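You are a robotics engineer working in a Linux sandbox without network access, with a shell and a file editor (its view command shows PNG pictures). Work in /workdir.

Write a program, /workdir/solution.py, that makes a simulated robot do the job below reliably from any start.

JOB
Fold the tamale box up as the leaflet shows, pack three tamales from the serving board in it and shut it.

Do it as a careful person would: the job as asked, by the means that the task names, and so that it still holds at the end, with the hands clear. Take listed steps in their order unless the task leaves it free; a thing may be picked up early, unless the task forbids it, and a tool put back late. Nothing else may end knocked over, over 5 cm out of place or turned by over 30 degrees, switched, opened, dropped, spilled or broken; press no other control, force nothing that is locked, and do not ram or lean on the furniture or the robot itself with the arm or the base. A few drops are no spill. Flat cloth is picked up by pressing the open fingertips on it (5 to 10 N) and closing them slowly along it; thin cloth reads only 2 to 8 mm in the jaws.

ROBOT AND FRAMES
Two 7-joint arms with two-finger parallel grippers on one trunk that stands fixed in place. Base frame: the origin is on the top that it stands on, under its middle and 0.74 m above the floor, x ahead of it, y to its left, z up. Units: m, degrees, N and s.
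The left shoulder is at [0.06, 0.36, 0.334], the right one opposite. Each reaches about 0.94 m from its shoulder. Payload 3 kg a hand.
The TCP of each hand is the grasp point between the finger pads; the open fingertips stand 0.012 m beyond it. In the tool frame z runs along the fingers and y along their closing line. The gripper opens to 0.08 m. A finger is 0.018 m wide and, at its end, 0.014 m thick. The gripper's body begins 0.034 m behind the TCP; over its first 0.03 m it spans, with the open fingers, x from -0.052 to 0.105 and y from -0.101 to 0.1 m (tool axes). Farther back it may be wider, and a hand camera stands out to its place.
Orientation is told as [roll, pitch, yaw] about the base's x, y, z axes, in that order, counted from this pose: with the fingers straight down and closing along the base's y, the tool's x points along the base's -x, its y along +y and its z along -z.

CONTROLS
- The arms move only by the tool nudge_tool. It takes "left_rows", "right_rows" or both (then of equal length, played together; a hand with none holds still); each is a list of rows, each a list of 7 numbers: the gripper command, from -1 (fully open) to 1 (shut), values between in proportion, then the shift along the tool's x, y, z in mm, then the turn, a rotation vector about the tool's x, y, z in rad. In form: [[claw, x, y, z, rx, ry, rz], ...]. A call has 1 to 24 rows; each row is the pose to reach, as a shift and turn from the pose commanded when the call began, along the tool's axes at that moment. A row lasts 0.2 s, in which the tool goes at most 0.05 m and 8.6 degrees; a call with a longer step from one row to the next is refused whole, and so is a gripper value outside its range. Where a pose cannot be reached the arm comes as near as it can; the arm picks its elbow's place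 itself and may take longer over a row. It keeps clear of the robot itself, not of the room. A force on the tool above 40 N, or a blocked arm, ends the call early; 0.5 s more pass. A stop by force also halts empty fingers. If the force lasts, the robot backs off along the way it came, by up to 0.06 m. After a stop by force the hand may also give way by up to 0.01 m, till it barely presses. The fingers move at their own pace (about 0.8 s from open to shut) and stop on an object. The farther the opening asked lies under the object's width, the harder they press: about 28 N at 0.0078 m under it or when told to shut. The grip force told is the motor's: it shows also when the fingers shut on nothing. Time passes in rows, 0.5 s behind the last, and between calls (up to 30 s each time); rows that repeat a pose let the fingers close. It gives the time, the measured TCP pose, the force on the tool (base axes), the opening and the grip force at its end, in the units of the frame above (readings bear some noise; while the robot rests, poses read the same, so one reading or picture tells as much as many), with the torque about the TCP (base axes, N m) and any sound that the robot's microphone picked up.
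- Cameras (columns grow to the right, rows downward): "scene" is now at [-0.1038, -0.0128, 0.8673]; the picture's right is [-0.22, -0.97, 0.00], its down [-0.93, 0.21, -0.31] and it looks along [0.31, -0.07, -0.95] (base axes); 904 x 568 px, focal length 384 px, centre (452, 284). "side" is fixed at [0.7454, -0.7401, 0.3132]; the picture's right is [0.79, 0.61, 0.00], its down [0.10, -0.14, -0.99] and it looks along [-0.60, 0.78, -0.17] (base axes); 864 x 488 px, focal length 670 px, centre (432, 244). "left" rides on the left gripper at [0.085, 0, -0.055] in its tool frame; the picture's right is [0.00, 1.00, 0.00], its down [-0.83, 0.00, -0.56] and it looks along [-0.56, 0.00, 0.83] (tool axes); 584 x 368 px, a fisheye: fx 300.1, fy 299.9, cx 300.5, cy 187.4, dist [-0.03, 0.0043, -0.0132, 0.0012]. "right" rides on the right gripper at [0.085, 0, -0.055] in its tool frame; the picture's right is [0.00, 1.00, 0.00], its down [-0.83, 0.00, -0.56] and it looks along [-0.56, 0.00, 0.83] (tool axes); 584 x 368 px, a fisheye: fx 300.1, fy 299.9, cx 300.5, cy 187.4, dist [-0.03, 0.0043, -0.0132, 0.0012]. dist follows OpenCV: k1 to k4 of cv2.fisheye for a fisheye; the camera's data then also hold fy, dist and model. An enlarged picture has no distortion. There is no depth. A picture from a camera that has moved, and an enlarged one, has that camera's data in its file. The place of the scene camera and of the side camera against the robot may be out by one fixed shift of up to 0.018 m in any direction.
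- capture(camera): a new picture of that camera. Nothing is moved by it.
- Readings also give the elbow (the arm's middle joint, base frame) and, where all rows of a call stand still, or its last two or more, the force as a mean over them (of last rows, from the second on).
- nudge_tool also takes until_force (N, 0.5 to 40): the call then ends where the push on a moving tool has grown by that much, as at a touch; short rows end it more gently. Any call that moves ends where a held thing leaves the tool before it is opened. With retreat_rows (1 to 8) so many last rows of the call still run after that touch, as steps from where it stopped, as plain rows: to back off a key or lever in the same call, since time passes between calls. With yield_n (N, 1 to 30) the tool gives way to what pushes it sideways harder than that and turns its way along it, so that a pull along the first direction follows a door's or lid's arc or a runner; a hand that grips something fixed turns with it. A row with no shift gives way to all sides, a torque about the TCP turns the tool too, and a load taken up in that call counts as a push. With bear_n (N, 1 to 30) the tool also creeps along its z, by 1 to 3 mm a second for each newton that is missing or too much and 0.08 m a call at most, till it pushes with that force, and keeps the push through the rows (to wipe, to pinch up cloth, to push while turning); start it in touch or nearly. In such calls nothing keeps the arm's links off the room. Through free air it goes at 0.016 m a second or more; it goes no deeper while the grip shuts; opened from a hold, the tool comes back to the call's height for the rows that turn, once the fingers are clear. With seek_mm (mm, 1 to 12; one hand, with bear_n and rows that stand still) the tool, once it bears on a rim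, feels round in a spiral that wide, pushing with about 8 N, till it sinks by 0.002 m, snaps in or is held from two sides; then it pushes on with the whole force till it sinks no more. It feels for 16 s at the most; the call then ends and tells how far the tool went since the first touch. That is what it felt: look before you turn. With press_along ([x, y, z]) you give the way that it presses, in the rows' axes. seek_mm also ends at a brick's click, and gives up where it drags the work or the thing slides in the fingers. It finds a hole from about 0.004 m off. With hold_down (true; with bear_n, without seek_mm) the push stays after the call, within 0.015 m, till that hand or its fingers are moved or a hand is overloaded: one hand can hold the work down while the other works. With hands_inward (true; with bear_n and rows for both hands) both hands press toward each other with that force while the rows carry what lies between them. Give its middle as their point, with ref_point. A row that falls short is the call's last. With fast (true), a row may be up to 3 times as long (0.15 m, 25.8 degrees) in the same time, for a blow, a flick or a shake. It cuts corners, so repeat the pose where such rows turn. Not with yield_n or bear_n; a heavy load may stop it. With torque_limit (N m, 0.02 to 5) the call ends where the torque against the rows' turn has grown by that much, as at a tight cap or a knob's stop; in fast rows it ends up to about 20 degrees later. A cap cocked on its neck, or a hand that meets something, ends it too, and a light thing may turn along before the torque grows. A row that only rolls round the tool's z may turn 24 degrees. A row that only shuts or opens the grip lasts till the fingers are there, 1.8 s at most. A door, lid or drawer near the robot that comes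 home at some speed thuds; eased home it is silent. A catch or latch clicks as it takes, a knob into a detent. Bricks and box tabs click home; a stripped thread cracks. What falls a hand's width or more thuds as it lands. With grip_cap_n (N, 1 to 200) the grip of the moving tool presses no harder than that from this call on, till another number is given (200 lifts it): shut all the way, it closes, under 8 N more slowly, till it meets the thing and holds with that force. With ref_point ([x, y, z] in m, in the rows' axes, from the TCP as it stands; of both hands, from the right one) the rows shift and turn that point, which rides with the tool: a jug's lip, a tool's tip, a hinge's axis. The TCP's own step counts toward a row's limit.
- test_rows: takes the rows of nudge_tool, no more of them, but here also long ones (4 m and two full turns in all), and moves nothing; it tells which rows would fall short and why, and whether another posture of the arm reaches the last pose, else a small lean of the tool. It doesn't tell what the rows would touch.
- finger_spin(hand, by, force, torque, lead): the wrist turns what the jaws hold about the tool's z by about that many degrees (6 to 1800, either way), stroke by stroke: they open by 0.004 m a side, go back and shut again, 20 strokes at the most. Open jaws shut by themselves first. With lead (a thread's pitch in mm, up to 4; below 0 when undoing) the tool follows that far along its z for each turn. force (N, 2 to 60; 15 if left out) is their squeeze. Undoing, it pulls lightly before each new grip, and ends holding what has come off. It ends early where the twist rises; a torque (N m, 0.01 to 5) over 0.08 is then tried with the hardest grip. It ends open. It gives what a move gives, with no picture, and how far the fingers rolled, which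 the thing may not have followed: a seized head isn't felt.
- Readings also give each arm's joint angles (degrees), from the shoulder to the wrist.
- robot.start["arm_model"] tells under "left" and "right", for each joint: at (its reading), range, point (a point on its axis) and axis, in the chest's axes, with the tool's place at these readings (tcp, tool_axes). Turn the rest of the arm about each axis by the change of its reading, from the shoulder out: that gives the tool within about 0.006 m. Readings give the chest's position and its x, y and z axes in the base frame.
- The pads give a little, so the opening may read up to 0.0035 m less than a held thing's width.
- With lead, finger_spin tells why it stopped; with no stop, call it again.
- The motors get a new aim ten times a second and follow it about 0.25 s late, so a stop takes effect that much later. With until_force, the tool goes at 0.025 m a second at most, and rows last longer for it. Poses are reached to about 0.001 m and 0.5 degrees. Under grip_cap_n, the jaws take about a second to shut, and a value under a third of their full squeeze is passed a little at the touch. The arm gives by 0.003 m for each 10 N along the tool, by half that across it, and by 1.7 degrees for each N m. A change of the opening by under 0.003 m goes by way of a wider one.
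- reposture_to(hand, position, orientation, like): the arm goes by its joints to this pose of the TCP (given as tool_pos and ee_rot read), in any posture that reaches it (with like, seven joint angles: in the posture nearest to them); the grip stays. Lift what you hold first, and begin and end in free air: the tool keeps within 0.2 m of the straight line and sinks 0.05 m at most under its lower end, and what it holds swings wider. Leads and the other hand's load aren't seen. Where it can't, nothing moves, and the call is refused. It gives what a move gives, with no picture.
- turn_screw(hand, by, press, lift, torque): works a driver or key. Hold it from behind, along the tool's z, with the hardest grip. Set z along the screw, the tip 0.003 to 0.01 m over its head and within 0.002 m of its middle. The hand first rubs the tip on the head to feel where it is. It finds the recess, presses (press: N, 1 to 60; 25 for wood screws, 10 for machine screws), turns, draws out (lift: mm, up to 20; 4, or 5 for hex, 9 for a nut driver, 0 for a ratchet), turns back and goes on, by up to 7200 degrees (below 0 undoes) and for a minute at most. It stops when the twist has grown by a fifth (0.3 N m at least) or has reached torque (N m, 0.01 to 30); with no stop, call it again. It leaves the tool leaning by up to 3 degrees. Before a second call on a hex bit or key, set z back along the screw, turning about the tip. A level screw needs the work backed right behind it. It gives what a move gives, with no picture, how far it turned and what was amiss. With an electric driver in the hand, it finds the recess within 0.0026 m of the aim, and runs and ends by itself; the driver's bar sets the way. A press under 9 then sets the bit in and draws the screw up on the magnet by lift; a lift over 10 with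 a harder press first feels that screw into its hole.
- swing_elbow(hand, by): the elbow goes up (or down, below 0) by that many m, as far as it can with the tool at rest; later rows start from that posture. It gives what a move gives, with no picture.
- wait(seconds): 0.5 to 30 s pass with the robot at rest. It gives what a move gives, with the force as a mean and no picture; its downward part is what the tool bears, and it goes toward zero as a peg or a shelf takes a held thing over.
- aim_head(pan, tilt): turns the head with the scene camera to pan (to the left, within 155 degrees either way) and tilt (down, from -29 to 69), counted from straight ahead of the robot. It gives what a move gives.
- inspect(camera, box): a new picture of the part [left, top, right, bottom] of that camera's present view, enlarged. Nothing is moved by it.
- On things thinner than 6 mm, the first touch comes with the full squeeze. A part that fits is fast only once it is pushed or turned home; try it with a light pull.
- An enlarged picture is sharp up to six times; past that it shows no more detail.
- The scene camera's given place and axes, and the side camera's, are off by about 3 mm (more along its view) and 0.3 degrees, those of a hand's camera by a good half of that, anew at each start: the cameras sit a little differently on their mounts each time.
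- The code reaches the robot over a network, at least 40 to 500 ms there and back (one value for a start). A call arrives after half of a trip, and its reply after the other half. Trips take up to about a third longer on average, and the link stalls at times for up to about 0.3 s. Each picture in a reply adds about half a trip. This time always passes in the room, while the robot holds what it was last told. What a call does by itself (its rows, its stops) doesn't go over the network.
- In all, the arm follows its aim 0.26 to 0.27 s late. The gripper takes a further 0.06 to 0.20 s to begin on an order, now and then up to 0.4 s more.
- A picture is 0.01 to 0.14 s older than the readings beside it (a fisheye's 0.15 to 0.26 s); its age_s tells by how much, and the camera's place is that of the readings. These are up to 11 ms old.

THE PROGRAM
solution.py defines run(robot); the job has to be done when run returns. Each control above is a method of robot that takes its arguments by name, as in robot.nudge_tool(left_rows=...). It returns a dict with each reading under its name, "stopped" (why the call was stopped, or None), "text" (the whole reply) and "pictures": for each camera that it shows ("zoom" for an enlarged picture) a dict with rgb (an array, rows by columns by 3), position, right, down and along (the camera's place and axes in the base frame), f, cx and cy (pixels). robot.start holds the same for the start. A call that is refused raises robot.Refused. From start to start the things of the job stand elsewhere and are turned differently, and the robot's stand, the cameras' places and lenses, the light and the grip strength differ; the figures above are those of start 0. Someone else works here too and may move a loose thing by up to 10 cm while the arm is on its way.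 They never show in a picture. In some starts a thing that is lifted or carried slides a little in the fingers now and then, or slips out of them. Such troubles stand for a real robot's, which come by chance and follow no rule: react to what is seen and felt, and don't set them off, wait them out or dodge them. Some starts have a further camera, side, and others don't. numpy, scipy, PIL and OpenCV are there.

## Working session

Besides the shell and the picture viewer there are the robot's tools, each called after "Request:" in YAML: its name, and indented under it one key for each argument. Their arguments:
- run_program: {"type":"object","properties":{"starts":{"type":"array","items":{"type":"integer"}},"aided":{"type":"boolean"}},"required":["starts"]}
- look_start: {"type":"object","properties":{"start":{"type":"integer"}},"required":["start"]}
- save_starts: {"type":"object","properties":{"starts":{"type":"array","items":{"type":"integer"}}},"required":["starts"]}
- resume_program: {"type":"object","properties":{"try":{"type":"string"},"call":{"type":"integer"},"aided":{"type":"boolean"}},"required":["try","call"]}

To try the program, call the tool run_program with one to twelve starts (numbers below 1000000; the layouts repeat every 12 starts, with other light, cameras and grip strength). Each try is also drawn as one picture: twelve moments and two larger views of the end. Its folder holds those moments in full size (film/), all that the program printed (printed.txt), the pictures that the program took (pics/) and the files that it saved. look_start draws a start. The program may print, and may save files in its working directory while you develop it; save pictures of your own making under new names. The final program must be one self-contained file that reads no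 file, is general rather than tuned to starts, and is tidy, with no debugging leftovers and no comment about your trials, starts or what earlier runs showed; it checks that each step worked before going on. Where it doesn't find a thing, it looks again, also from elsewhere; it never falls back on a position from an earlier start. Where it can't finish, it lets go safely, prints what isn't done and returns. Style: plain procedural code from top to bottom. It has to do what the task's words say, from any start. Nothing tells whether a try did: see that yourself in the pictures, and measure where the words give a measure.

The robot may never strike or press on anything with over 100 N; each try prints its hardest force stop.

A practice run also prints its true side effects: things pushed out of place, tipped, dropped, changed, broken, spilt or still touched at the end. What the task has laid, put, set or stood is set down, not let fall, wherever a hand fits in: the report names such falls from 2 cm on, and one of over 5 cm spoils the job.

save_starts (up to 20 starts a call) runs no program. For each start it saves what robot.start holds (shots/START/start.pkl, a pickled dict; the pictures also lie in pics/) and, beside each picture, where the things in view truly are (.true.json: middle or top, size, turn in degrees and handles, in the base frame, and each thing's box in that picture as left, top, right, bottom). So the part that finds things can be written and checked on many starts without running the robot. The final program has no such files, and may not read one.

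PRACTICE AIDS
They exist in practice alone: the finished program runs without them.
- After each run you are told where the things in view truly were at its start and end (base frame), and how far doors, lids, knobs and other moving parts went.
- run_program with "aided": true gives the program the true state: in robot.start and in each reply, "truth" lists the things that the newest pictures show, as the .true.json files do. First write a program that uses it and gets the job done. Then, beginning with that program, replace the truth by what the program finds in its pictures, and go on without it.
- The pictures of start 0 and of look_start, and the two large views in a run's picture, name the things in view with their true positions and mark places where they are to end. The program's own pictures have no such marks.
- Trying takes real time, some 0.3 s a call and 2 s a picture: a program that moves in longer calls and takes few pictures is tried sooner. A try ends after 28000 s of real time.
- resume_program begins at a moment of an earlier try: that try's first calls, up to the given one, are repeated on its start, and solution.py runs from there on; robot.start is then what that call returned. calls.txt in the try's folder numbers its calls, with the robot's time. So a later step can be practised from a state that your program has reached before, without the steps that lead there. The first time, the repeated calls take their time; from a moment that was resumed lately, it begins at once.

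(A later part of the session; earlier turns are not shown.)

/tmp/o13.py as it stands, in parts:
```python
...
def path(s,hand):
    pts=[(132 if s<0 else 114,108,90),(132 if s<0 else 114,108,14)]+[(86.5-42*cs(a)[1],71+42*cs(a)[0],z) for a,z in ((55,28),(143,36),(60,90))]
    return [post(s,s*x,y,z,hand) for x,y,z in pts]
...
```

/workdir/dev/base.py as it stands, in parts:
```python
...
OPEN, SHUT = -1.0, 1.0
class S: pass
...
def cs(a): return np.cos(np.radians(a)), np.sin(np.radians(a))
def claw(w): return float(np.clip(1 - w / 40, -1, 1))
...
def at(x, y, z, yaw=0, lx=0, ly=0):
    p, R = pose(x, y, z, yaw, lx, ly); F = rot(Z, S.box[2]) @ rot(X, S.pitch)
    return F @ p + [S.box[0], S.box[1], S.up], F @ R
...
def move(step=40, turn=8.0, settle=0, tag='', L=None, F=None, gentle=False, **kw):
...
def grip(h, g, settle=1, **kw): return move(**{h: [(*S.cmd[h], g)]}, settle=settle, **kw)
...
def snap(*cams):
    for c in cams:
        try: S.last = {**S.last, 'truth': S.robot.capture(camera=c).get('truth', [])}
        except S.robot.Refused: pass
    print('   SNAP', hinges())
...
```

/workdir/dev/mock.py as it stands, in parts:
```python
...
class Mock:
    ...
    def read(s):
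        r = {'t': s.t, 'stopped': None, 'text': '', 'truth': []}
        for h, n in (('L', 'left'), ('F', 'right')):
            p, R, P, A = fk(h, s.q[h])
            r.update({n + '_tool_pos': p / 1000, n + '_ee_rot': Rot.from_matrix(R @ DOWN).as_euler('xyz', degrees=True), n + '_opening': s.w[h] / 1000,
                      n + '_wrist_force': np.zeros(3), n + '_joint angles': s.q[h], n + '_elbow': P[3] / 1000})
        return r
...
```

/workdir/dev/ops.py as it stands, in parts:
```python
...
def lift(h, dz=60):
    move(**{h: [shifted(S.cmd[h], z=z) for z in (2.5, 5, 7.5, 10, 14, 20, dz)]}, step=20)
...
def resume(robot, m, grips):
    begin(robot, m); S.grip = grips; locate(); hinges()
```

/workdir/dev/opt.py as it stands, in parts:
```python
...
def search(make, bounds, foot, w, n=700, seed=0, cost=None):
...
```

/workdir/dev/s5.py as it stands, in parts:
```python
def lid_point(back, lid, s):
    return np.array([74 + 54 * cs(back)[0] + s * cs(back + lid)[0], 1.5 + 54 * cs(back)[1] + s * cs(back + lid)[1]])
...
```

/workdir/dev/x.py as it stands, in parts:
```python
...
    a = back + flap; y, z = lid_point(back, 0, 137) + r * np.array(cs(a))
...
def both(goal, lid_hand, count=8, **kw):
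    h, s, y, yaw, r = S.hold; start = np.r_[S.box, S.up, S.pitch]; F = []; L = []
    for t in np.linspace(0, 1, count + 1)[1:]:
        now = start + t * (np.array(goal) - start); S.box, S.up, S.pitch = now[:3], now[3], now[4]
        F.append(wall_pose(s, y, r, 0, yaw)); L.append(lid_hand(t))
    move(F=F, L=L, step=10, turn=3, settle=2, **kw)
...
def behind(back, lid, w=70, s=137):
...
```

```bash
cd /workdir; cat dev/s1.py dev/s2.py dev/s3.py dev/s4.py dev/s5.py dev/e32.py dev/e34.py
```

```text
ASIDE = {'L': (335, 190, 270, -20, 15), 'F': (335, -230, 190, 30, 12)}
def aside(h): go(h, pose(*ASIDE[h]), 30, 'aside')
def sides(foot):
    move(**{h: [(np.r_[S.cmd[h][0][:2], 330], S.cmd[h][1])] for h in 'LF'})
    move(F=[pose(330, -260, 300, 30)]); move(L=[pose(330, 20, 300, -20), pose(280, 0, 130, -20)], tag='pre'); go('L', pose(280, 20, 130, -20, 10), 25); aside('L')
    move(F=[pose(250, -60, 200, 20), pose(170, 70, 100, 20)], tag='pre'); go('F', pose(170, 70, 100, 20), 20); locate()
    fetch([min(165, foot - 185), 115, 10])
    grip('F', OPEN, 0); go('F', at(-55, -5, 60, 15), 25)
    rest_on('F', -55, -5, 15)
    grip('L', SHUT, 0); go('L', at(165, 5, 100, 0, 15), 37)
    raise_flap('L', (86.5, 5), X, 52, (0, 0, 0), (0, 28, 0), 14, 85)
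    aside('L'); lift('F', 90); aside('F'); locate()
    pinch('L', 1, -45, -90, 20, 0, 14, 72, 16); tilt(26)
    carry([min(227, foot - 125), 135, 11]); release(); aside('L'); locate()
    grip('F', SHUT, 0); go('F', at(-143, -15, 80, 0, 15), 30); move(F=[at(-153, -15, 30, 0, 15)], tag='come')
    grip('L', claw(36), 0); go('L', at(70, -10, 90, -30, 10), 35)
    rest_on('L', 58, -10, -30)
    raise_flap('F', (-86.5, -15), -X, 52, (0, 15, 0), (0, -4, 0), 14, 118, 155)
    go('F', pose(130, 0, 110, 30, 15), 20); aside('F'); lift('L', 25); move(L=[at(65, -35, 95, -45, 12)]); locate()
def ears(foot):
    pinch('L', 1, 48, -90, 4, 10, 6, 72, 22, -40)
    carry([foot - 170, 88, -3], 0)
    fold_ear('F', 1, -1, 114, (93, -13, -12), 20)
    carry([foot - 142, 150, 16], 8)
    fold_ear('F', -1, -1, 132, (93, -8, -12), 8)
    go('F', at(-20, -150, 100, 45, -5, -5), 10)
    carry([foot - 143, 132, 16], 0)
def P(x, y, z, w=0, lx=0, ly=0, yaw=0):
    """Pose that has the outer corner of the finger on the box's side at a point."""
    p, R = at(x, y, z, yaw, lx, ly); return p - R[:, 1] * (w / 2 + 14), R, claw(w)
def front_up(x, push=5):
    go('F', P(x, -196, 60)[:2], 10)
    move(F=[P(x, -196, 12)], step=18, settle=1); move(F=[P(x, -196, 3)], step=3, settle=2)
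    offset = tip('F')[2] - 3
    move(F=[P(x, -196, -0.6 - offset)], step=0.6, settle=2, tag='land', gentle=True)
    low = 0.7 - min(offset, 1.0) * 0.5; y = -183 + push / 3
    move(F=[P(x, -196, low), P(x, -196, low), P(x, y, low)], step=1.0, settle=3, tag='push')
    for k in range(3):
        miss = push + force('F')[1]
        if miss < 1 or hasattr(S, 'mock'): break
        y += min(miss / 2, 3); move(F=[P(x, y, low)], step=1.0, settle=2, tag='push')
    curl = lambda a: P(x, y + 109 - 51.5 * cs(a)[0] - 7 * cs(1.85 * a)[0] - 50.5 * cs(2.6 * a)[0] + a / 8, low + 51.5 * cs(a)[1] + 7 * cs(1.85 * a)[1] + 49 * cs(2.6 * a)[1])
    move(F=[curl(a) for a in np.arange(1, 14.5, 1)], settle=1, tag='arc')
    move(F=[P(x, -150, 52), P(x, -130, 55)], step=4, settle=1, tag='B')
def J(x, y, z, w, lx=0, ly=0):
    """Pose that has the inner corner of the outer finger at a point."""
    p, R = at(x, y, z, 0, lx, ly); return p + R[:, 1] * w / 2, R, claw(w)
def front_second(x):
    move(F=[P(x, -160, 56), P(x, -190, 55), J(x, -190, 55, 72), J(x, -184, 14, 66)], step=10, settle=1, tag='drop')
    move(F=[J(x, -125.5 - 57 * cs(a)[0] - 1.5, 57 * cs(a)[1] - 18, 57 * cs(a)[0] * 1.2) for a in np.arange(35, 91, 5)], step=6, settle=4, tag='pinch')
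    print(reading('F', 'opening'))
    hold = lambda a: (*at(x, -75.5 - 51.5 * cs(a)[0], 39 + 51.5 * cs(a)[1]), SHUT)
    for a0 in (0, 45): move(F=[hold(a) for a in np.arange(a0 + 5, a0 + 46, 5)], step=6, settle=2, tag='lift')
    move(F=[J(x, -85, 90, 25), J(x, -105, 90, 45), J(x, -130, 95, 70), J(x, -150, 120, 70), P(x, -160, 115), P(x, -160, 50)], step=12, settle=1, tag='round')
def roll(x0, x):
    for p in ((x0, -100, 52, 0, 0, -6), (x0 * 0.5 + x * 0.5, -74, 62, 12, -3, -12), (x, -54, 68, 28, -7, -15), (x, -36, 66, 32, -7, -15), (x, -24, 58, 42, -7, -15), (x, -22, 44, 43, -7, -12), (x, -26, 32, 38, -7, -8),
              (x, -32, 22, 31, -7, -4), (x, -42, 18, 21, -7, 0), (x, -53, 18, 9, -7, 0)):
        move(F=[P(*p)], step=4, settle=2, tag=f'r{p[1]},{p[2]}'); heard()
        if p[1] in (-36, -22): snap('left')
def heard():
    for line in S.last['text'].split('\n'):
        if 'sound' in line or 'click' in line or 'heard' in line: print('      ', line)
def back_ears(foot):
    aside('F'); carry([min(190, foot - 150), -20, 5]); release(); aside('L'); locate()
    S.ly = -4; pinch('F', 1, -45, 90, 45, 0, 0, 50, 24)
    carry([*S.box, 45]); carry([283, -145, 33, 45])
    fold_ear('L', 1, 1, 114, (-90, -12, 12), 30, 143)
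    carry([295, -118, 28, 45])
    fold_ear('L', -1, 1, 132, (-90, -12, 12), 31, 143)
    aside('L'); carry([176, -22, -3, 45]); carry([176, -22, -3]); release(); S.ly = 0; locate()
def near_wing(foot):
    grip('L', SHUT, 0); grip('F', SHUT, 0); hold = (-50, 16, -15)
    go('F', at(0, 40, 130, 80, 5, -5), 35)
    go('L', at(60, 208, 80, *hold), 29); rest_on('L', 60, 208, *hold)
    go('F', against([-131, 206, 80], [-X, Z], 90, 0, 2), 38)
    raise_flap('F', (-82, 206), -X, 44, (90, 0, 2), (90, -28, 4), 7, 118, 172)
def far_wing(foot):
    lift('L', 70); aside('L'); locate()
    go('F', at(-50, 200, 80, 52, -2, -16), 39); rest_on('F', -50, 200, 52, -2, -16)
    go('L', against([131, 202, 80], [X, Z], 0, 3, -5), 14)
    raise_flap('L', (82, 202), X, 44, (0, 3, -5), (0, 28, -5), 14, 118, 172)
def lid_point(back, lid, s):
    return np.array([74 + 54 * cs(back)[0] + s * cs(back + lid)[0], 1.5 + 54 * cs(back)[1] + s * cs(back + lid)[1]])
def on_flap(back, flap, r, w, x=-45):
    a = back + flap; y, z = lid_point(back, 0, 137) + r * np.array(cs(a))
    return (*at(x, y, z, -180, 0, 90 - a), claw(w))
def both(goal, lid_hand, count=8, **kw):
    h, s, y, yaw, r = S.hold; start = np.r_[S.box, S.up, S.pitch]; F = []; L = []
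    for t in np.linspace(0, 1, count + 1)[1:]:
        now = start + t * (np.array(goal) - start); S.box, S.up, S.pitch = now[:3], now[3], now[4]
        F.append(wall_pose(s, y, r, 0, yaw)); L.append(lid_hand(t))
    move(F=F, L=L, step=10, turn=3, settle=2, **kw)
def tuck_flap(foot):
    lift('F', 70); aside('L'); go('F', at(60, 0, 130, 80, 5, 5), 40); locate()
    S.ly = -4; pinch('F', 1, -45, 90, 45, 0, 0, 50, 24)
    carry([*S.box, 45]); carry([290, -140, 20, 50]); carry([340, -300, 20, 75]); carry([340, -310, 20, 110, 42])
    grip('L', claw(60), 0); go('L', on_flap(-2, 0, 80, 60)[:2], 53)
    move(L=[on_flap(-2, 0, 20, 60)], step=10, settle=1); snap('right')
    move(L=[on_flap(-2, 0, 20, w) for w in (45, 30, 15, 5)], settle=3, tag='flapgrip')
    both([340, -295, 20, 100, 20], lambda t: on_flap(0, 60 * t, 20, 5), tag='flap60')
    both([340, -285, 20, 85, -5], lambda t: on_flap(0, 60 + 60 * t, 20, 5), tag='flap120'); snap('side')
    move(L=[on_flap(0, a, 20, 5) for a in np.linspace(120, 60, 7)[1:]], step=10, turn=4, tag='flapback')
    both([335, -240, 20, 60, 0], lambda t: on_flap(45 * t, 60 - 10 * t, 20, 5), tag='lid45')
def behind(back, lid, w=70, s=137):
    y, z = lid_point(back, lid, s); p, R = at(-50, y + 2, z - 14, -180, -10, 18); return p + R[:, 1] * w / 2, R, claw(w)
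def back_up(foot):
    move(L=[behind(45, 0)], step=4, settle=2, tag='behind')
    both([330, -200, 20, 50, 0], lambda t: behind(45 + 45 * t, 0), tag='back90')
    snap('side')
    move(L=[behind(90 - 50 * t, 0) for t in np.linspace(0, 1, 7)[1:]], step=10, tag='let')
    lift('L', 70); aside('L'); carry([290, -140, 20, 45]); carry([200, -25, 0, 45]); carry([200, -25, 0]); snap('side')
def news():
    print('    ', round(1000 * reading('F', 'opening'), 1), reading('F', 'grasp_force'), {k: S.last[k] for k in S.last if k not in S.keys and 'allow' not in k})
def main(robot):
    resume(robot, -1, {'L': SHUT, 'F': claw(11)}); x = -45; S.cmd['L'] = shifted(S.cmd['L'], z=-2.1); S.keys = set(S.last)
    grip('F', SHUT, 4, tag='shut'); news()
    for k in range(4): move(F=[shifted(S.cmd['F'], z=-2.5)], step=1.5, settle=2, tag='down'); news()
    grip('F', claw(30), 3, tag='open'); news(); lift('F', 70); snap('left')
def main(robot):
    resume(robot, -1, {'L': claw(40), 'F': claw(60)})
    near_wing(370); far_wing(370); tuck_flap(370); back_up(370)
```

```bash
cd /workdir; tail -25 runs/067_start7/printed.txt | cut -c1-260; tail -22 runs/067_start7/calls.txt | cut -c1-200; ls runs/067_start7/pics runs/067_start7/film; cat dev/mock.py; ls start0 start0/pics
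```

```text
up t=469 L=[78.5 202.0 29.1] e=[2.1 -0.0 0.9] f=[3.8 -0.4 -1.8] q4,5=156,-33  | Fbe=81 Fwg=109 Fs=89 Nbe=82 Nfe=90 Nwg=82 Ns=89 box=[172.0 -22.0 -3.0]
over t=473 L=[56.3 202.5 11.5] e=[2.4 0.5 1.3] f=[5.2 2.5 4.5] q4,5=158,-38  | Fbe=81 Fwg=166 Fs=89 Nbe=82 Nfe=90 Nwg=82 Ns=89 box=[172.0 -22.0 -3.0]
back t=477 L=[111.8 202.5 72.0] e=[-0.5 0.5 0.4] f=[0.2 -0.2 -0.1] q4,5=161,-32  | Fbe=81 Fwg=87 Fs=89 Nbe=82 Nfe=90 Nwg=82 Ns=89 box=[172.0 -22.0 -3.0]
aside t=482 L=[147.6 221.4 269.8] e=[0.2 0.4 -0.2] f=[0.2 0.0 -0.9] q4,5=152,-19  | Fbe=81 Fwg=87 Fs=89 Nbe=82 Nfe=90 Nwg=82 Ns=89 box=[175.0 -22.0 -4.0]
   REFUSED F [-37, 38, 91, 151, -50, 50, 20] [-49, 44, 78, 161, -89, 33, 23]
   REFUSED F [-30, 8, 71, 169, -36, 0, -9] [-49, 44, 78, 161, -89, 33, 23]
   POSTURE [-49, 44, 78, 161, -89, 33, 23] [-30, 8, 71, 169, -36, 0, -9]
pinch t=495 F=[86.5 -45.0 24.0] e=[0.0 -0.0 -1.5] f=[0.2 -0.0 0.5] q4,5=164,-15  | front=90 inner=94 Fbe=81 Ffe=90 Fs=89 Nbe=82 Nfe=90 Ns=89 top=85 box=[175.0 -22.0 -4.0]
carry t=498 F=[85.9 -45.8 25.8] e=[-0.6 -0.8 0.3] f=[-0.2 0.2 -0.6] q4,5=166,3  | back=-2 front=90 inner=94 Fbe=81 Ffe=90 Fs=89 Nbe=82 Nfe=90 Ns=89 top=85 box=[175.0 -22.0 -4.0] tilt=1
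carry t=502 F=[86.3 -45.3 25.7] e=[-0.2 -0.3 0.2] f=[-0.3 -0.3 -0.6] q4,5=158,2  | back=-2 front=90 inner=94 Fbe=81 Ffe=90 Fs=89 Nbe=82 Nfe=90 Ns=89 top=85 box=[290.0 -140.0 20.0] tilt=1
carry t=507 F=[86.3 -45.1 25.7] e=[-0.2 -0.1 0.2] f=[-0.5 -0.1 -0.2] q4,5=159,9  | back=-2 front=90 inner=94 Fbe=81 Ffe=90 Fs=89 Nbe=82 Nfe=90 Ns=89 top=85 box=[340.0 -300.0 20.0] tilt=1
carry t=510 F=[87.1 -45.5 26.3] e=[0.6 -0.5 0.8] f=[-0.2 -0.2 -0.6] q4,5=142,40  | back=-2 front=90 inner=94 Fbe=81 Ffe=90 Fs=89 Nbe=82 Nfe=90 Ns=89 top=85 box=[341.0 -311.0 19.0] tilt=42
   SNAP back=-2 front=90 inner=94 Fbe=81 Fwg=87 Fs=89 Nfe=90 Nwg=81 top=85 box=[341.0 -311.0 19.0] tilt=42
flapgrip t=519 L=[-45.5 283.8 -7.1] e=[-0.5 -1.1 -1.3] f=[0.1 0.2 -0.1] q4,5=149,-113  | back=-2 front=90 inner=94 Fbe=81 Fwg=87 Fs=89 Nfe=90 Nwg=81 top=85 box=[341.0 -311.0 19.0] tilt=42
flap60 t=524 L=[-46.3 275.8 18.5] e=[-1.3 0.8 -0.3] f=[-1.9 3.3 2.0] q4,5=145,-64 F=[86.7 -45.5 24.1] e=[0.2 -0.5 -1.4] f=[1.9 -3.1 -2.2] q4,5=152,35  | front=90 inner=94 Fbe=81 Fwg=87 Fs=89 lid=5 lidflap=49 Nfe=90 Nwg=81 top=85 box=[341.0 -295.0 19.0] tilt=19
flap120 t=528 L=[-44.8 255.0 18.8] e=[0.2 -0.0 0.0] f=[-1.2 2.8 0.0] q4,5=124,-48 F=[85.9 -45.6 25.3] e=[-0.6 -0.6 -0.2] f=[1.3 -2.3 -0.8] q4,5=160,1  | front=90 inner=94 Fbe=81 Fwg=87 Fs=89 lid=4 lidflap=116 Nfe=90 Nwg=81 top=85 box=[340.0 -286.0 20.0] tilt=6
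   SNAP front=90 inner=94 Fbe=81 Fwg=87 Fs=89 lid=4 lidflap=116 Nfe=90 Nwg=81 top=85 box=[340.0 -286.0 20.0] tilt=6
flapback t=532 L=[-44.3 274.9 17.9] e=[0.7 -0.1 -0.9] f=[-1.0 1.1 -0.3] q4,5=154,-136  | front=90 inner=94 Fbe=81 Fwg=86 Fs=89 lidflap=62 Nfe=90 Nwg=81 top=85 box=[340.0 -286.0 20.0] tilt=6
lid45 t=537 L=[-45.6 207.2 157.6] e=[-0.6 -0.2 1.2] f=[0.2 0.2 -0.2] q4,5=137,-44 F=[87.4 -46.3 25.2] e=[0.9 -1.3 -0.3] f=[0.3 -0.3 -0.3] q4,5=158,5  | front=90 inner=94 Fbe=81 Fs=89 lid=3 lidflap=60 Nfe=90 Nwg=81 Ns=89 top=85 box=[336.0 -241.0 20.0] tilt=1
behind t=540 L=[-52.1 177.8 132.9] e=[-0.2 -0.0 -0.4] f=[-0.1 0.1 -0.2] q4,5=146,-69  | front=90 inner=94 Fbe=81 Fs=89 lid=3 lidflap=60 Nbe=82 Nfe=90 Nwg=81 top=85 box=[336.0 -241.0 20.0] tilt=2
back90 t=546 L=[-53.6 51.5 189.5] e=[0.0 0.0 0.0] f=[-0.4 0.6 0.1] q4,5=130,-61 F=[85.8 -47.7 26.5] e=[0.0 0.0 0.0] f=[-0.5 -0.4 -0.3] q4,5=150,-72 in row 17 (left hand): the arm was blocked (arm near the other arm); the commanded | front=90 inner=94 Fbe=81 Fw
    L q [-12, 29, 86, 130, -61, 44, -48] elbow [232, 314, 607]
    F q [-70, 48, 76, 150, -72, 45, -42] elbow [220, -566, 530]
   SNAP front=90 inner=94 Fbe=81 Fwg=86 Fs=89 Nbe=82 Nfe=90 Nwg=81 Ns=89 top=85 box=[330.0 -202.0 20.0] tilt=1
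ABORTED
208 485.4 s wait
209 486.6 s nudge_tool
210 489.1 s nudge_tool
211 491.1 s nudge_tool
212 495.4 s nudge_tool
213 497.6 s nudge_tool
214 502.2 s nudge_tool
215 506.9 s nudge_tool
216 510.3 s nudge_tool
217 511.7 s nudge_tool
218 514.5 s reposture_to
219 516.6 s nudge_tool
220 516.7 s capture
221 519.4 s nudge_tool
222 523.8 s nudge_tool
223 528.1 s nudge_tool
224 528.2 s capture
225 532.5 s nudge_tool
226 537.0 s nudge_tool
227 539.8 s nudge_tool
228 545.9 s nudge_tool
229 546.0 s capture
runs/067_start7/film:
00_297s.png
01_315s.png
02_333s.png
03_351s.png
04_373s.png
05_393s.png
06_439s.png
07_464s.png
08_489s.png
09_517s.png
10_546s.png
11_546s.png

runs/067_start7/pics:
276_right.json
276_right.png
280_side.json
280_side.png
286_side.json
286_side.png
"""kinematic stand-in: python3 dev/mock.py eN [foot] ; prints clearances per tagged move (canonical frame, m=+1)"""
import sys; sys.path.insert(0, '/workdir/dev')
from kin import *
HAND = np.array([[0, y, -57, 23] for y in np.linspace(-77, 77, 9)] + [[0, y, -82, 28] for y in np.linspace(-72, 72, 7)] + [[-36, 0, -60, 17], [90, 0, -62, 16], [65, 0, -72, 9], [40, 0, -82, 12], [-30, -30, -125, 28]], float)
def parts(h, q, w=0):
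    p, R, P, A = fk(h, q); out = {}
    def cap(n, a, b, r): out[n] = np.array([np.r_[x, r] for x in np.linspace(a, b, max(2, int(np.linalg.norm(b - a) / 22)))])
    u = (P[2] - P[1]) / np.linalg.norm(P[2] - P[1]); f = A[4] * np.sign(A[4] @ (P[4] - P[3])); side = -A[5] if h == 'L' else A[5]
    cap('col', P[0] - [0, 0, 300], P[0], 62); cap('l2', P[1] - 60 * A[1], P[1] + 60 * A[1], 60); cap('l3', P[1], P[2] - 70 * u, 60)
    cap('elb', P[3] - 55 * A[3], P[3] + 55 * A[3], 58); cap('fore', P[4] - 310 * f, P[4] - 210 * f, 58)
    cap('strip', P[4] - 200 * f + 70 * side, P[4] - 60 * f + 80 * side, 28); cap('wrist', P[4] + 70 * side, P[4] - 10 * side, 50)
    z = R[:, 2]; cap('l7', p - 260 * z, p - 140 * z, 44)
    H = np.vstack([HAND[:-1], [[0, s * (w / 2 + 7), zz, 9] for s in (1, -1) for zz in (3, -12, -26)]])
    out['hand'] = np.c_[H[:, :3] @ R.T + p, H[:, 3]]
    return out
def flat(d, keys=None):
    keys = keys or list(d); return np.vstack([d[k] for k in keys]), sum(([k] * len(d[k]) for k in keys), [])
def near(a, b):
    D = np.linalg.norm(a[0][:, None, :3] - b[0][None, :, :3], axis=2) - a[0][:, None, 3] - b[0][None, :, 3]
    i, j = np.unravel_index(D.argmin(), D.shape); return D[i, j], a[1][i] + '/' + b[1][j]
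POLES = (np.vstack([np.c_[np.linspace([0, 0, 0], [-104, s * 20, 867], 45), np.full(45, 13)] for s in (1, -1)] + [[[0, 0, z, 37] for z in (10, 35, 60, 85)]]), [''] * 94)
TRAY = {'box': None}
RIM = np.array([[x, -72, 50, 4] for x in np.linspace(-87, 87, 16)] + [[s * 86.5, y, 52, 2] for s in (1, -1) for y in np.linspace(-70, 72, 14)], float)
def clear(q, w, foot, hands='LF'):
    d = {h: parts(h, q[h], w[h]) for h in 'LF'}; a = {h: flat(d[h]) for h in 'LF'}
    out = {'arms': near(a['L'], a['F'])}
    for h in hands:
        out[h + 'pole'] = near(a[h], POLES)
        out[h + 'self'] = near(flat(d[h], ['strip', 'wrist', 'l7', 'hand']), flat(d[h], ['col', 'l2', 'l3']))
        b = a[h][0]; zc = np.clip((b[:, 2] + 0.5 * (b[:, 0] - foot)) / 1.25, 0, 265)
        e = np.linalg.norm(b[:, :3] - np.c_[foot + 0.5 * zc, np.clip(b[:, 1], -40, 420), zc], axis=1) * np.where((b[:, 0] > foot + 0.5 * b[:, 2]) & (b[:, 2] < 265) & (b[:, 1] > -40), -1, 1) - b[:, 3]
        out[h + 'leaf'] = (e.min(), a[h][1][e.argmin()])
        if TRAY['box'] is not None:
            bx = TRAY['box'](); c_, s_ = np.cos(np.radians(bx[2])), np.sin(np.radians(bx[2])); rim = RIM.copy(); rim[:, :2] = RIM[:, :2] @ [[c_, s_], [-s_, c_]] + bx[:2]
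            body = d[h]['hand'][:20]; out[h + 'tray'] = near((body, ['body'] * 16 + ['black', 'cam', 'arm', 'arm']), (rim, [''] * len(rim)))
        out[h + 'table'] = ((d[h]['hand'][:20, 2] - d[h]['hand'][:20, 3]).min(), '')
        m = np.minimum(q[h] - LO, HI - q[h]); out[h + 'lim'] = (m.min(), f'j{m.argmin() + 1}')
    return out
LIMIT = {'arms': 25, 'pole': 24, 'self': 53, 'leaf': 12, 'lim': 6, 'tray': 3, 'table': 8}
class Mock:
    class Refused(Exception): pass
    def __init__(s, foot=350):
        s.q = {'L': np.array([25.11, 8.71, 4.27, 111.68, -0.74, 59.64, 29.68]), 'F': np.array([1.94, -18.21, 4.53, 147.43, 1.82, 50.75, 5.11])}
        s.w = {'L': 80, 'F': 80}; s.t = 0; s.foot = foot; s.worst = {}; s.start = s.read()
    def read(s):
        r = {'t': s.t, 'stopped': None, 'text': '', 'truth': []}
        for h, n in (('L', 'left'), ('F', 'right')):
            p, R, P, A = fk(h, s.q[h])
            r.update({n + '_tool_pos': p / 1000, n + '_ee_rot': Rot.from_matrix(R @ DOWN).as_euler('xyz', degrees=True), n + '_opening': s.w[h] / 1000,
                      n + '_wrist_force': np.zeros(3), n + '_joint angles': s.q[h], n + '_elbow': P[3] / 1000})
        return r
    def note(s, hands):
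        for k, v in clear(s.q, s.w, s.foot, hands).items():
            if k not in s.worst or v[0] < s.worst[k][0]: s.worst[k] = v
    def nudge_tool(s, left_rows=None, right_rows=None, **kw):
        rows = {h: r for h, r in (('L', left_rows), ('F', right_rows)) if r}; base = {h: fk(h, s.q[h])[:2] for h in rows}; last = None
        for i in range(len(next(iter(rows.values())))):
            for h in rows:
                r = rows[h][i]; p, R = base[h]; goal = (p + R @ r[1:4], R @ Rot.from_rotvec(r[4:]).as_matrix()); cur = fk(h, s.q[h])[:2]
                n = 1 + int(np.linalg.norm(goal[0] - cur[0]) / 15)
                for t in np.linspace(0, 1, n + 1)[1:]:
                    q = ik(h, between(cur, goal, t), s.q[h])
                    if q is None: s.worst[h + 'lim'] = (-99, 'ik')
                    else: s.q[h] = q
                s.w[h] = (1 - r[0]) * 40
            s.t += 0.2
            qq = np.r_[s.q['L'], s.q['F']]
            if last is None or np.abs(qq - last).max() > 1.5: s.note(list(rows)); last = qq
        s.note(list(rows)); s.t += 0.9
        return s.read()
    def wait(s, seconds): s.t += seconds + 0.5; return s.read()
    def capture(s, camera): return s.read()
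    def swing_elbow(s, hand, by):
        h = 'L' if hand == 'left' else 'F'; goal = fk(h, s.q[h])[:2]; z = lambda q: fk(h, q)[2][3][2]; want = z(s.q[h]) + 1000 * by
        prev = None; extra = {}
        for k in range(150):
            v = np.linalg.svd(jac(h, s.q[h])[2])[2][-1]; v = v * (np.sign(v[6] - v[4]) * -np.sign(by) if prev is None else np.sign(v @ prev)); prev = v
            q = ik(h, goal, s.q[h] + 3 * v)
            if (z(s.q[h]) - want) * np.sign(by) > -5: break
            if by > 0 and z(q) < z(s.q[h]) + 0.15 * (abs(v[0]) < 0.6): extra = {'out of reach': 1}; break
            s.q[h] = q
            if k % 3 == 0: s.note([h])
        s.t += 1.3; return {**s.read(), **extra}
    def reposture_to(s, hand, position, orientation, like):
        h = 'L' if hand == 'left' else 'F'; goal = (1000 * np.array(position), Rot.from_euler('xyz', orientation, degrees=True).as_matrix() @ DOWN)
        q1 = ik(h, goal, like); q0 = s.q[h]
        a = fk(h, q0)[0]; dev = np.zeros(3)
        for t in np.linspace(0, 1, 20):
            s.q[h] = q0 + t * (q1 - q0); s.note([h]); d = fk(h, s.q[h])[0] - a - t * (goal[0] - a); dev = max(dev, d, key=np.linalg.norm)
        if np.linalg.norm(dev) > 40: print('   wander', np.round(dev))
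        s.t += 4; return s.read()
    def report(s):
        bad = [f"{k}={v[0]:.0f}({v[1]})" for k, v in s.worst.items() if v[0] < LIMIT.get(k, LIMIT.get(k[1:]))]
        s.worst = {}; return ' '.join(bad)
if __name__ == '__main__':
    exec(open('/workdir/dev/base.py').read()); exec(open('/workdir/dev/ops.py').read()); exec(open(f'/workdir/dev/{sys.argv[1]}.py').read())
    def show(tag, hands):
        bad = S.robot.report()
        if bad or (tag and len(sys.argv) > 3): print(f"{tag:8s} t={S.last['t']:.0f}", *[f"{h}{np.round(measured(h)[0]).astype(int).tolist()} q{np.round(S.robot.q[h]).astype(int).tolist()}".replace(', ', ',') for h in hands], '!!' * bool(bad), bad)
    def aided_begin(robot): begin(robot, 1); S.box = np.array([139, 133, 6.0]); S.mock = True; S.foot = robot.foot
    def locate(): pass
    def posture(h): pass
    def snap(*a): pass
    real_slide = slide
    def slide(goal, *a): real_slide(goal, *a); S.box = S.box + (goal - S.box) / 1.1
    main(Mock(float(sys.argv[2]) if len(sys.argv) > 2 else 350))
start0:
pics

start0/pics:
000_left.json
000_left.png
000_right.json
000_right.png
000_scene.json
000_scene.png
000_side.json
000_side.png
```

```bash
cd /workdir; cat dev/opt.py dev/kin.py; cat /tmp/o14.py; cat /tmp/mk4.py
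```

```text
"""search of two-arm set-ups: make(v) gives {hand: [poses]}; sL, sF are swings (degrees of self-motion) from the highest elbow"""
import sys; sys.path.insert(0, '/workdir/dev')
from mock import *
exec(open('/workdir/dev/base.py').read()); exec(open('/workdir/dev/ops.py').read())
S.model = AM
def posture_at(h, goal, out):
    side = 1 if h == 'L' else -1; p, R = goal
    azimuth = np.degrees(np.arctan2(360 - side * p[1], p[0] - 60))
    yaw = (side * np.degrees(np.arctan2(-R[1, 0], -R[0, 0])) + 250) % 360 - 250
    q = np.array([azimuth - 2 * out, 15 + abs(out) / 2, 2 * out, 150, -out, 30, azimuth + yaw + out], float)
    for k in range(40):
        a, B, P, A = fk(h, q); psi = elbow_out(h, P)
        e = np.r_[(p - a) / 1000, Rot.from_matrix(R @ B.T).as_rotvec(), np.radians(out - psi)]
        if np.linalg.norm(e) < 3e-4: return q
        g = []
        for i in range(7):
            Q = P.copy(); Q[i + 1:] += 1e-4 * np.cross(A[i], P[i + 1:] - P[i]); g.append(np.radians(elbow_out(h, Q) - psi) / 1e-4 if i < 4 else 0)
        J = np.vstack([np.cross(A, a - P).T / 1000, A.T, g]); d = J.T @ np.linalg.solve(J @ J.T + 1e-5 * np.eye(7), e)
        q += np.degrees(d * min(1, 0.35 / np.abs(d).max()))
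    return None
def score(sets, foot, w, show=False):
    """sets: list of {hand: (psi, [poses])}"""
    total = []
    for paths in sets:
        q = {h: posture_at(h, paths[h][1][0], paths[h][0]) for h in 'LF'}; worst = {}; q0 = dict(q)
        if q['L'] is None or q['F'] is None: return -999
        for i in range(max(len(p[1]) for p in paths.values())):
            for h in 'LF':
                P = paths[h][1]
                if 0 < i < len(P):
                    for t in (0.5, 1):
                        q[h] = ik(h, between(P[i - 1], P[i], t), q[h])
                        if q[h] is None: return -999
            for k, v in clear(q, w, foot).items():
                if k not in worst or v[0] < worst[k][0]: worst[k] = v
        total += [(v[0] - LIMIT.get(k, LIMIT.get(k[1:]))) * (2 if 'leaf' in k or 'lim' in k else 1) for k, v in worst.items()]
        if show: print('   ', {h: np.round(q0[h]).astype(int).tolist() for h in 'LF'}, ' '.join(f"{k}={v[0]:.0f}({v[1]})" for k, v in worst.items() if v[0] < 8 + LIMIT.get(k, LIMIT.get(k[1:]))))
    return -6 * np.log(np.exp(-np.array(total) / 6).sum())
def search(make, bounds, foot, w, n=700, seed=0, cost=None):
    rng = np.random.default_rng(seed); names = list(bounds); lo, hi = np.array([bounds[k] for k in names], float).T
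    def f(x, show=False):
        v = dict(zip(names, x)); r = score(make(v), foot, w, show)
        return r - (cost(v) if cost else 0)
    pop = sorted(((f(x), i, x) for i, x in enumerate(lo + (hi - lo) * rng.random((n // 5, len(lo))))), reverse=True)[:8]
    for k in range(n * 4 // 5):
        a, b, c = (pop[i][2] for i in rng.integers(0, len(pop), 3))
        x = np.clip(pop[0][2] * 0.5 + a * 0.5 + 0.7 * (b - c) + (hi - lo) * rng.normal(0, 0.1 * (1 - k / n), len(lo)) * (rng.random(len(lo)) < 0.5), lo, hi)
        pop = sorted(pop + [(f(x), n + k, x)], reverse=True)[:8]
    print(f'foot {foot} score {pop[0][0]:.0f}', {k: int(round(v)) for k, v in zip(names, pop[0][2])}); f(pop[0][2], True)
def arc(s, y, yaw, l0, l1):
    return [against(np.array([s * (86.5 + out), y, z]), [s * X, Z], yaw, s * (l0 + (l1 - l0) * t)) for out, z, t in ((57, 1, 0), (24, 42, 0.55), (-4, 49, 1))]
def misfit(box, foot, farup=False, nearup=False, front=True):
    pts = [(82, -186, 0), (87, -128, 0), (126, 184, 0), (126, 243, 0), (82, 265, 0), (65, 310, 0)] if front else [(87, -76, 0), (126, 184, 0), (126, 243, 0), (82, 265, 0), (65, 310, 0)]
    side = lambda up: [(112, -109, 45), (108, -128, 37), (90, -128, 3), (112, 112, 45)] if up else [(127, -128, 0), (138, -109, 0), (138, 112, 0)]
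    P = np.array([p for p in pts + side(farup)] + [(-x, y, z) for x, y, z in pts + side(nearup)], float)
    P = P @ rot(Z, box[2]).T + [box[0], box[1], 0]
    leaf = np.minimum(P[:, 0] - 0.5 * P[:, 2] - foot + 8, P[:, 1] + 50).max(); board = np.minimum(-124 - P[:, 1], 295 - P[:, 0]).max()
    return max(leaf, 0) + max(board, 0)

def earpath(s, e, h0, h1, deep=True):
    h0 = np.array(h0, float); h1 = np.array(h1, float)
    pts = [(128, 108, 80, 0), (128, 108, 28, 0), (72, 112, 28, 0.4), (52, 72, 28, 0.7)] + [(88, 36, 28, 1), (70, 45, 85, 1)] * deep
    return [at(s * x, e * y, z, *(h0 + (h1 - h0) * t)) for x, y, z, t in pts]
def earpath(s, e, h0, h1, off=13, final=110):
    h0 = np.array(h0, float); h1 = np.array(h1, float)
    return [at(s * (114 + 1.7 * off), e * 106, z, *h0) for z in (90, 28)] + [ear_pose(s, e, off, a, h0 + (h1 - h0) * min(1, a / 90), 36) for a in (10, 60, final)] + [ear_pose(s, e, off, 20, h1, 90)]
"""offline arm model in the canonical frame (mm). L = left arm, F = right arm (family B)"""
import numpy as np, pickle
from scipy.spatial.transform import Rotation as Rot
from scipy.optimize import least_squares
exec(open('/workdir/dev/base.py').read())
AM = pickle.load(open('/workdir/shots/0/start.pkl', 'rb'))['arm_model']
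ARM = {'L': AM['left'], 'F': AM['right']}
LO, HI = np.array(ARM['L']['range']).T
def rodr(a, t):
    K = np.array([[0, -a[2], a[1]], [a[2], 0, -a[0]], [-a[1], a[0], 0]]); return np.eye(3) + np.sin(t) * K + (1 - np.cos(t)) * K @ K
def fk(h, q):
    m = ARM[h]; R = np.eye(3); t = np.zeros(3); P = []; A = []
    for i in range(7):
        p = np.array(m['point'][i]) * 1000 + [0, 0, 334]; a = np.array(m['axis'][i]); a = a / np.linalg.norm(a)
        P.append(R @ p + t); A.append(R @ a)
        Ri = rodr(a, np.radians(q[i] - m['at'][i]))
        t = t + R @ (p - Ri @ p); R = R @ Ri
    return R @ (np.array(m['tcp']) * 1000 + [0, 0, 334]) + t, R @ np.array(m['tool_axes']).T, np.array(P), np.array(A)
def jac(h, q):
    p, R, P, A = fk(h, q)
    return p, R, np.vstack([np.cross(A, p - P).T / 1000, A.T])
def ik(h, goal, q, n=40):
    q = np.array(q, float)
    for k in range(n):
        p, R, J = jac(h, q)
        e = np.r_[(goal[0] - p) / 1000, Rot.from_matrix(goal[1] @ R.T).as_rotvec()]
        if np.linalg.norm(e) < 1e-4: return q
        d = J.T @ np.linalg.solve(J @ J.T + 1e-5 * np.eye(6), e)
        q += np.degrees(d * min(1, 0.4 / np.abs(d).max()))
    return None
def manifold(h, goal, q0, step=4, n=150):
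    """self-motion curve through the solution nearest q0"""
    q = ik(h, goal, q0, 200); out = []
    if q is None: return out
    for sgn in (1, -1):
        c = q.copy(); prev = None; part = []
        for k in range(n):
            v = np.linalg.svd(jac(h, c)[2])[2][-1]
            v = v * (np.sign(v[2]) * sgn if prev is None else np.sign(v @ prev)); prev = v
            c = ik(h, goal, c + step * v)
            if c is None or np.abs(c[[0, 2, 4]]).max() > 175: break
            part.append(c)
        out = part[::-1] + [q] + out if sgn < 0 else part
    return out
def margin(q): return np.minimum(q - LO, HI - q).min()
def box_pts(lo, hi, s=9):
    g = np.stack(np.meshgrid(*[np.linspace(a, b, max(2, int((b - a) / s) + 1)) for a, b in zip(lo, hi)]), -1).reshape(-1, 3)
    return g[((g == lo) | (g == hi)).any(1)]
def hand_pts(w=0):
    parts = [box_pts([-22, -100, -60], [22, 100, -34]), box_pts([-28, -100, -100], [28, 100, -60]), box_pts([-52, -14, -78], [-22, 14, -44]),
             box_pts([-11, -12, -22], [11, 12, 0]) @ rot(Y, -34).T + [85, 0, -55], np.linspace([25, 0, -85], [85, 0, -60], 8)]
    for s in (1, -1): parts += [box_pts([-9, w / 2, -8], [9, w / 2 + 14, 12], 5) * [1, s, 1], box_pts([-10, w / 2, -34], [10, w / 2 + 25, -22], 6) * [1, s, 1]]
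    return np.vstack(parts)
def spheres(h, q):
    p, R, P, A = fk(h, q); out = []
    def cap(a, b, r): out.extend([np.r_[x, r] for x in np.linspace(a, b, max(2, int(np.linalg.norm(b - a) / 25)))])
    u = (P[2] - P[1]) / np.linalg.norm(P[2] - P[1]); f = A[4] * np.sign(A[4] @ (P[4] - P[3]))
    cap(P[0] - [0, 0, 330], P[0], 60); cap(P[1] - 60 * A[1], P[1] + 60 * A[1], 60); cap(P[1], P[2] - 70 * u, 60)
    cap(P[3] - 55 * A[3], P[3] + 55 * A[3], 58); cap(P[4] - 310 * f, P[4] - 210 * f, 58)
    side = -A[5] if h == 'L' else A[5]
    cap(P[4] - 200 * f + 70 * side, P[4] - 60 * f + 80 * side, 28); cap(P[4] + 70 * side, P[4] - 10 * side, 50)
    z = R[:, 2]; cap(p - 260 * z, p - 140 * z, 44)
    return np.array(out)
POLE = np.array([np.r_[x, 13] for x in np.linspace([0, 0, 0], [-120, -10, 850], 40)])
def dist(a, b): return (np.linalg.norm(a[:, None, :3] - b[None, :, :3], axis=2) - a[:, None, 3] - b[None, :, 3]).min()
def body(h, q, w=0):
    p, R = fk(h, q)[:2]; H = hand_pts(w) @ R.T + p
    return np.vstack([spheres(h, q), np.c_[H, np.zeros(len(H))]])
def leaflet(b, foot=315):
    ok = (b[:, 2] - b[:, 3] < 265) & (b[:, 1] + b[:, 3] > -20)
    return (((foot + 0.5 * b[ok, 2] - b[ok, 0]) / 1.118) - b[ok, 3]).min()
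NOM = {'L': [40, 0, 0, 150, 0, 30, 40], 'F': [40, 0, 0, 150, 0, 30, 40]}
def scan(h, goal, q0=None, every=6):
    for q in manifold(h, goal, q0 or NOM[h])[::every]:
        if margin(q) > 0:
            P = fk(h, q)[2]; b = body(h, q)
            print(np.round(q).astype(int), 'm %.0f' % margin(q), 'E', np.round(P[3]).astype(int), 'W', np.round(P[4]).astype(int), 'pole %.0f leaf %.0f' % (dist(b, POLE), leaflet(b)))
import sys; sys.path.insert(0,'/workdir/dev')
exec(open('/workdir/dev/opt.py').read()); exec(open('/workdir/dev/s5.py').read())
foot=320; LIMIT['arms']=35; LIMIT['pole']=28; lyaw=float(sys.argv[1])
def fl(back,flap,r):
    a = back + flap; y, z = lid_point(back, 0, 137) + r * np.array(cs(a)); return at(0,y,z,lyaw,0,90-a)
def make(v):
    L=[];F=[]
    for up,pitch,back,flap,r,dy in ((v['up'],v['p'],0,0,80,0),(v['up'],v['p'],0,0,20,0),((v['up']+v['up2'])/2,v['p']/2,0,60,20,.5),(v['up2'],v['p2'],0,120,20,1),(v['up2'],0,0,60,20,1),(v['up2'],0,45,50,20,1)):
        S.box=np.array([v['cx'],v['cy']+dy*v['dy'],v['yaw']]); S.up=up; S.pitch=pitch; L.append(fl(back,flap,r)); F.append(at(86.5,-45,24,90,0,-4))
    return [{'L':(v['sL'],L),'F':(v['sF'],F)}]
B=dict(cx=(250,400),cy=(-330,-120),yaw=(-5,40),up=(95,130),up2=(60,140),p=(30,60),p2=(-8,0),sL=(0,55),sF=(10,55),dy=(-40,80))
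def cost(v):
    S.box=np.array([v['cx'],v['cy'],v['yaw']]); S.up=v['up']; S.pitch=v['p']; p,R=at(86.5,-45,24,90,0,-4); c=max(0,(p-260*R[:,2])[0]+80-590)
    P=np.array([(82,128,0),(82,265,0),(65,310,0)],float)@rot(Z,v['yaw']).T+[v['cx'],v['cy']+v['dy'],0]
    return c+max(0,np.minimum(P[:,0]-foot-0.3*v['up2'],P[:,1]+55).max())
search(make,B,foot,{'L':10,'F':3},n=600,cost=cost,seed=1)
def main(robot):
    robot.q={'L':np.array([-57,19,84,162,-31,35,54.]),'F':np.array([12,44,63,135,-86,33,87.])}; robot.start=robot.read()
    aided_begin(robot); foot = S.foot
    S.box=np.array([176,-22,-3.]); robot.report()
    tuck_flap(foot); back_up(foot)
```

```bash
cd /workdir; export OMP_NUM_THREADS=1; cat > /tmp/o15.py <<'E'
import sys; sys.path.insert(0,'/workdir/dev')
exec(open('/workdir/dev/opt.py').read()); exec(open('/workdir/dev/s5.py').read())
foot=320; LIMIT['arms']=40; LIMIT['pole']=28; lyaw=float(sys.argv[1])
def fl(back,flap,r,x):
    a = back + flap; y, z = lid_point(back, 0, 137) + r * np.array(cs(a)); return at(x,y,z,lyaw,0,90-a)
def states(v):
    A=np.array([v['cx'],v['cy'],v['yaw'],v['up'],v['p']]); B=np.array([v['cx']+v['dx'],v['cy']+v['dy'],v['yaw'],v['up2'],v['p2']]); C=np.array([v['cx'],v['cy']+v['dy3'],v['yaw'],v['up2'],v['p3']])
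    return [(A,0,0,80),(A,0,0,20),((A+B)/2,50,0,20),(B,100,0,20),((A+B)/2,50,0,20),(A,12,0,20),((A+C)/2,12,60,20),(C,12,120,20),(C,40,60,20),(C,40,60,90)]
def make(v):
    L=[];F=[]
    for st,back,flap,r in states(v):
        S.box=st[:3]; S.up=st[3]; S.pitch=st[4]; L.append(fl(back,flap,r,v['gx'])); F.append(at(86.5,-45,24,90,0,v['ly']))
    return [{'L':(v['sL'],L),'F':(v['sF'],F)}]
B=dict(cx=(250,400),cy=(-330,-120),yaw=(-5,40),up=(95,130),up2=(60,140),p=(30,60),p2=(-15,10),p3=(-20,0),sL=(0,55),sF=(10,55),dy=(-40,140),dy3=(-40,80),dx=(-60,40),gx=(-52,-20),ly=(-14,-2))
def cost(v):
    c=0
    for st,back,flap,r in states(v):
        S.box=st[:3]; S.up=st[3]; S.pitch=st[4]; p,R=at(86.5,-45,24,90,0,v['ly']); c=max(c,(p-260*R[:,2])[0]+80-590)
        for x,s in ((86,0),(84,137),(65,182)):
            p=at(x,*lid_point(back,0,s))[0]; c=max(c,min(p[0]-foot-0.5*p[2]+15,p[1]+55))
    return c
search(make,B,foot,{'L':10,'F':3},n=500,cost=cost,seed=1)
E
(timeout 560 python3 /tmp/o15.py -180 > /tmp/a.txt &  timeout 560 python3 /tmp/o15.py 0 > /tmp/b.txt; wait); cat /tmp/a.txt /tmp/b.txt
```

```text
foot 320 score -53 {'cx': 250, 'cy': -187, 'yaw': 8, 'up': 97, 'up2': 62, 'p': 59, 'p2': 1, 'p3': -11, 'sL': 21, 'sF': 15, 'dy': 140, 'dy3': 70, 'dx': -54, 'gx': -52, 'ly': -14}
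    {'L': [-88, 50, 160, 160, -18, 38, -86], 'F': [-43, 26, 33, 155, 65, 61, -171]} arms=-13(hand/wrist) Lself=54(wrist/l2) Llim=-4(j4) Ftable=-9() Flim=10(j4)
foot 320 score -50 {'cx': 266, 'cy': -262, 'yaw': 7, 'up': 113, 'up2': 71, 'p': 45, 'p2': 6, 'p3': -14, 'sL': 4, 'sF': 34, 'dy': 90, 'dy3': -12, 'dx': -40, 'gx': -52, 'ly': -14}
    {'L': [77, -45, -4, 170, 20, 11, 62], 'F': [-99, 35, 72, 161, 26, 43, -141]} arms=-10(hand/wrist) Llim=4(j4) Fself=45(wrist/l2) Flim=-1(j3)
```

```bash
cd /workdir; export OMP_NUM_THREADS=1; python3 - <<'E'
s=open('dev/s5.py').read()
i=s.index("    both([335, -240, 20, 60, 0]")
s=s[:i]+'''def behind(back, lid, lean, w=76, s=137, x=-50):
    y, z = lid_point(back, lid, s); p, R = at(x, y + 2 - 16 * cs(lean)[1], z - 16 * cs(lean)[0], -180, -8, lean); return p + R[:, 1] * w / 2, R, claw(w)
def back_up(foot):
    grip('L', SHUT, 3, tag='shut')
    both([335, -240, 20, 60, 0], lambda t: on_flap(45 * t, 60 - 15 * t, 20, 0), tag='lid45'); snap('side')
    y, z = lid_point(45, 0, 137); p, R = at(-45, y + 2, z + 8, -180)
    move(L=[(p + R[:, 1] * w / 2, R, claw(w)) for w in (10, 25, 45, 60)] + [behind(45, 0, 10)], step=6, settle=2, tag='behind'); snap('side')
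    both([330, -200, 20, 50, 0], lambda t: behind(45 + 48 * t, 0, 10 + 22 * t), tag='back90')
    snap('side')
    move(L=[behind(93 - 55 * t, 0, 32 - 22 * t) for t in np.linspace(0, 1, 7)[1:]], step=10, tag='let')
    lift('L', 70); snap('side')
'''
open('dev/s5.py','w').write(s)
E
cat dev/s1.py dev/s2.py dev/s3.py dev/s4.py dev/s5.py /tmp/mk4.py > dev/x.py; python3 dev/mock.py x 370 v
cat > dev/e35.py <<'E'
def main(robot):
    resume(robot, -1, {'L': claw(5), 'F': SHUT}); S.box = np.array([340, -285, 20.0]); S.up = 85; S.pitch = -5; S.ly = -4; S.lean = 0; S.hold = ('F', 1, -45, 90, 24)
    back_up(370)
E
cat dev/base.py dev/ops.py dev/s1.py dev/s2.py dev/s3.py dev/s4.py dev/s5.py dev/e35.py > solution.py
```

```text
aside    t=7 L[338,190,282] q[-106,39,136,152,-17,71,27]  
         t=16 F[260,-74,93] q[-49,45,78,161,-89,33,22] !! Fself=40(strip/l2)
         t=18 F[260,-72,37] q[-34,48,66,155,-92,39,27] !! Fself=47(strip/l2)
pinch    t=21 F[260,-72,37] q[-34,48,66,155,-92,39,27]  
carry    t=23 F[260,-72,82] q[-43,44,78,159,-81,40,21]  
carry    t=28 F[387,-153,87] q[-61,49,77,152,-75,45,-30]  
carry    t=33 F[437,-313,112] q[-91,50,84,153,-70,50,-58]  
carry    t=37 F[442,-336,107] q[-100,76,75,142,-44,61,-90]  
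   wander [ 79.   5. -11.]
flapgrip t=47 L[221,-114,304] q[-39,51,105,149,-113,34,-12]  
flap60   t=51 L[211,-72,224] q[-30,48,101,145,-64,55,-46] F[440,-318,120] q[-96,63,81,150,-56,53,-75]  
flap120  t=56 L[212,-65,92] q[2,54,70,124,-49,76,-54] F[436,-295,126] q[-89,46,89,154,-69,51,-53]  
flapback t=60 L[201,-35,90] q[-23,49,72,154,-136,35,3]  
shut     t=62 L[201,-35,90] q[-23,49,72,154,-136,35,3]  
lid45    t=67 L[221,-59,229] q[-31,40,101,141,-47,59,-57] F[432,-253,97] q[-78,48,80,152,-71,47,-49]  
behind   t=71 L[226,-95,199] q[-21,30,92,141,-59,45,-47]  
back90   t=75 L[268,-189,259] q[-12,27,81,131,-77,28,-37] F[427,-213,87] q[-69,49,77,150,-73,46,-42] !! arms=20(hand/wrist)
let      t=81 L[216,-41,172] q[-33,29,98,151,-64,40,-44]  
```

```bash
cd /workdir; sed -i 's/10 + 22 \* t/10 + 27 * t/; s/32 - 22 \* t/37 - 27 * t/' dev/s5.py; cat dev/base.py dev/ops.py dev/s1.py dev/s2.py dev/s3.py dev/s4.py dev/s5.py dev/e35.py > solution.py
```

```text
(no output)
```

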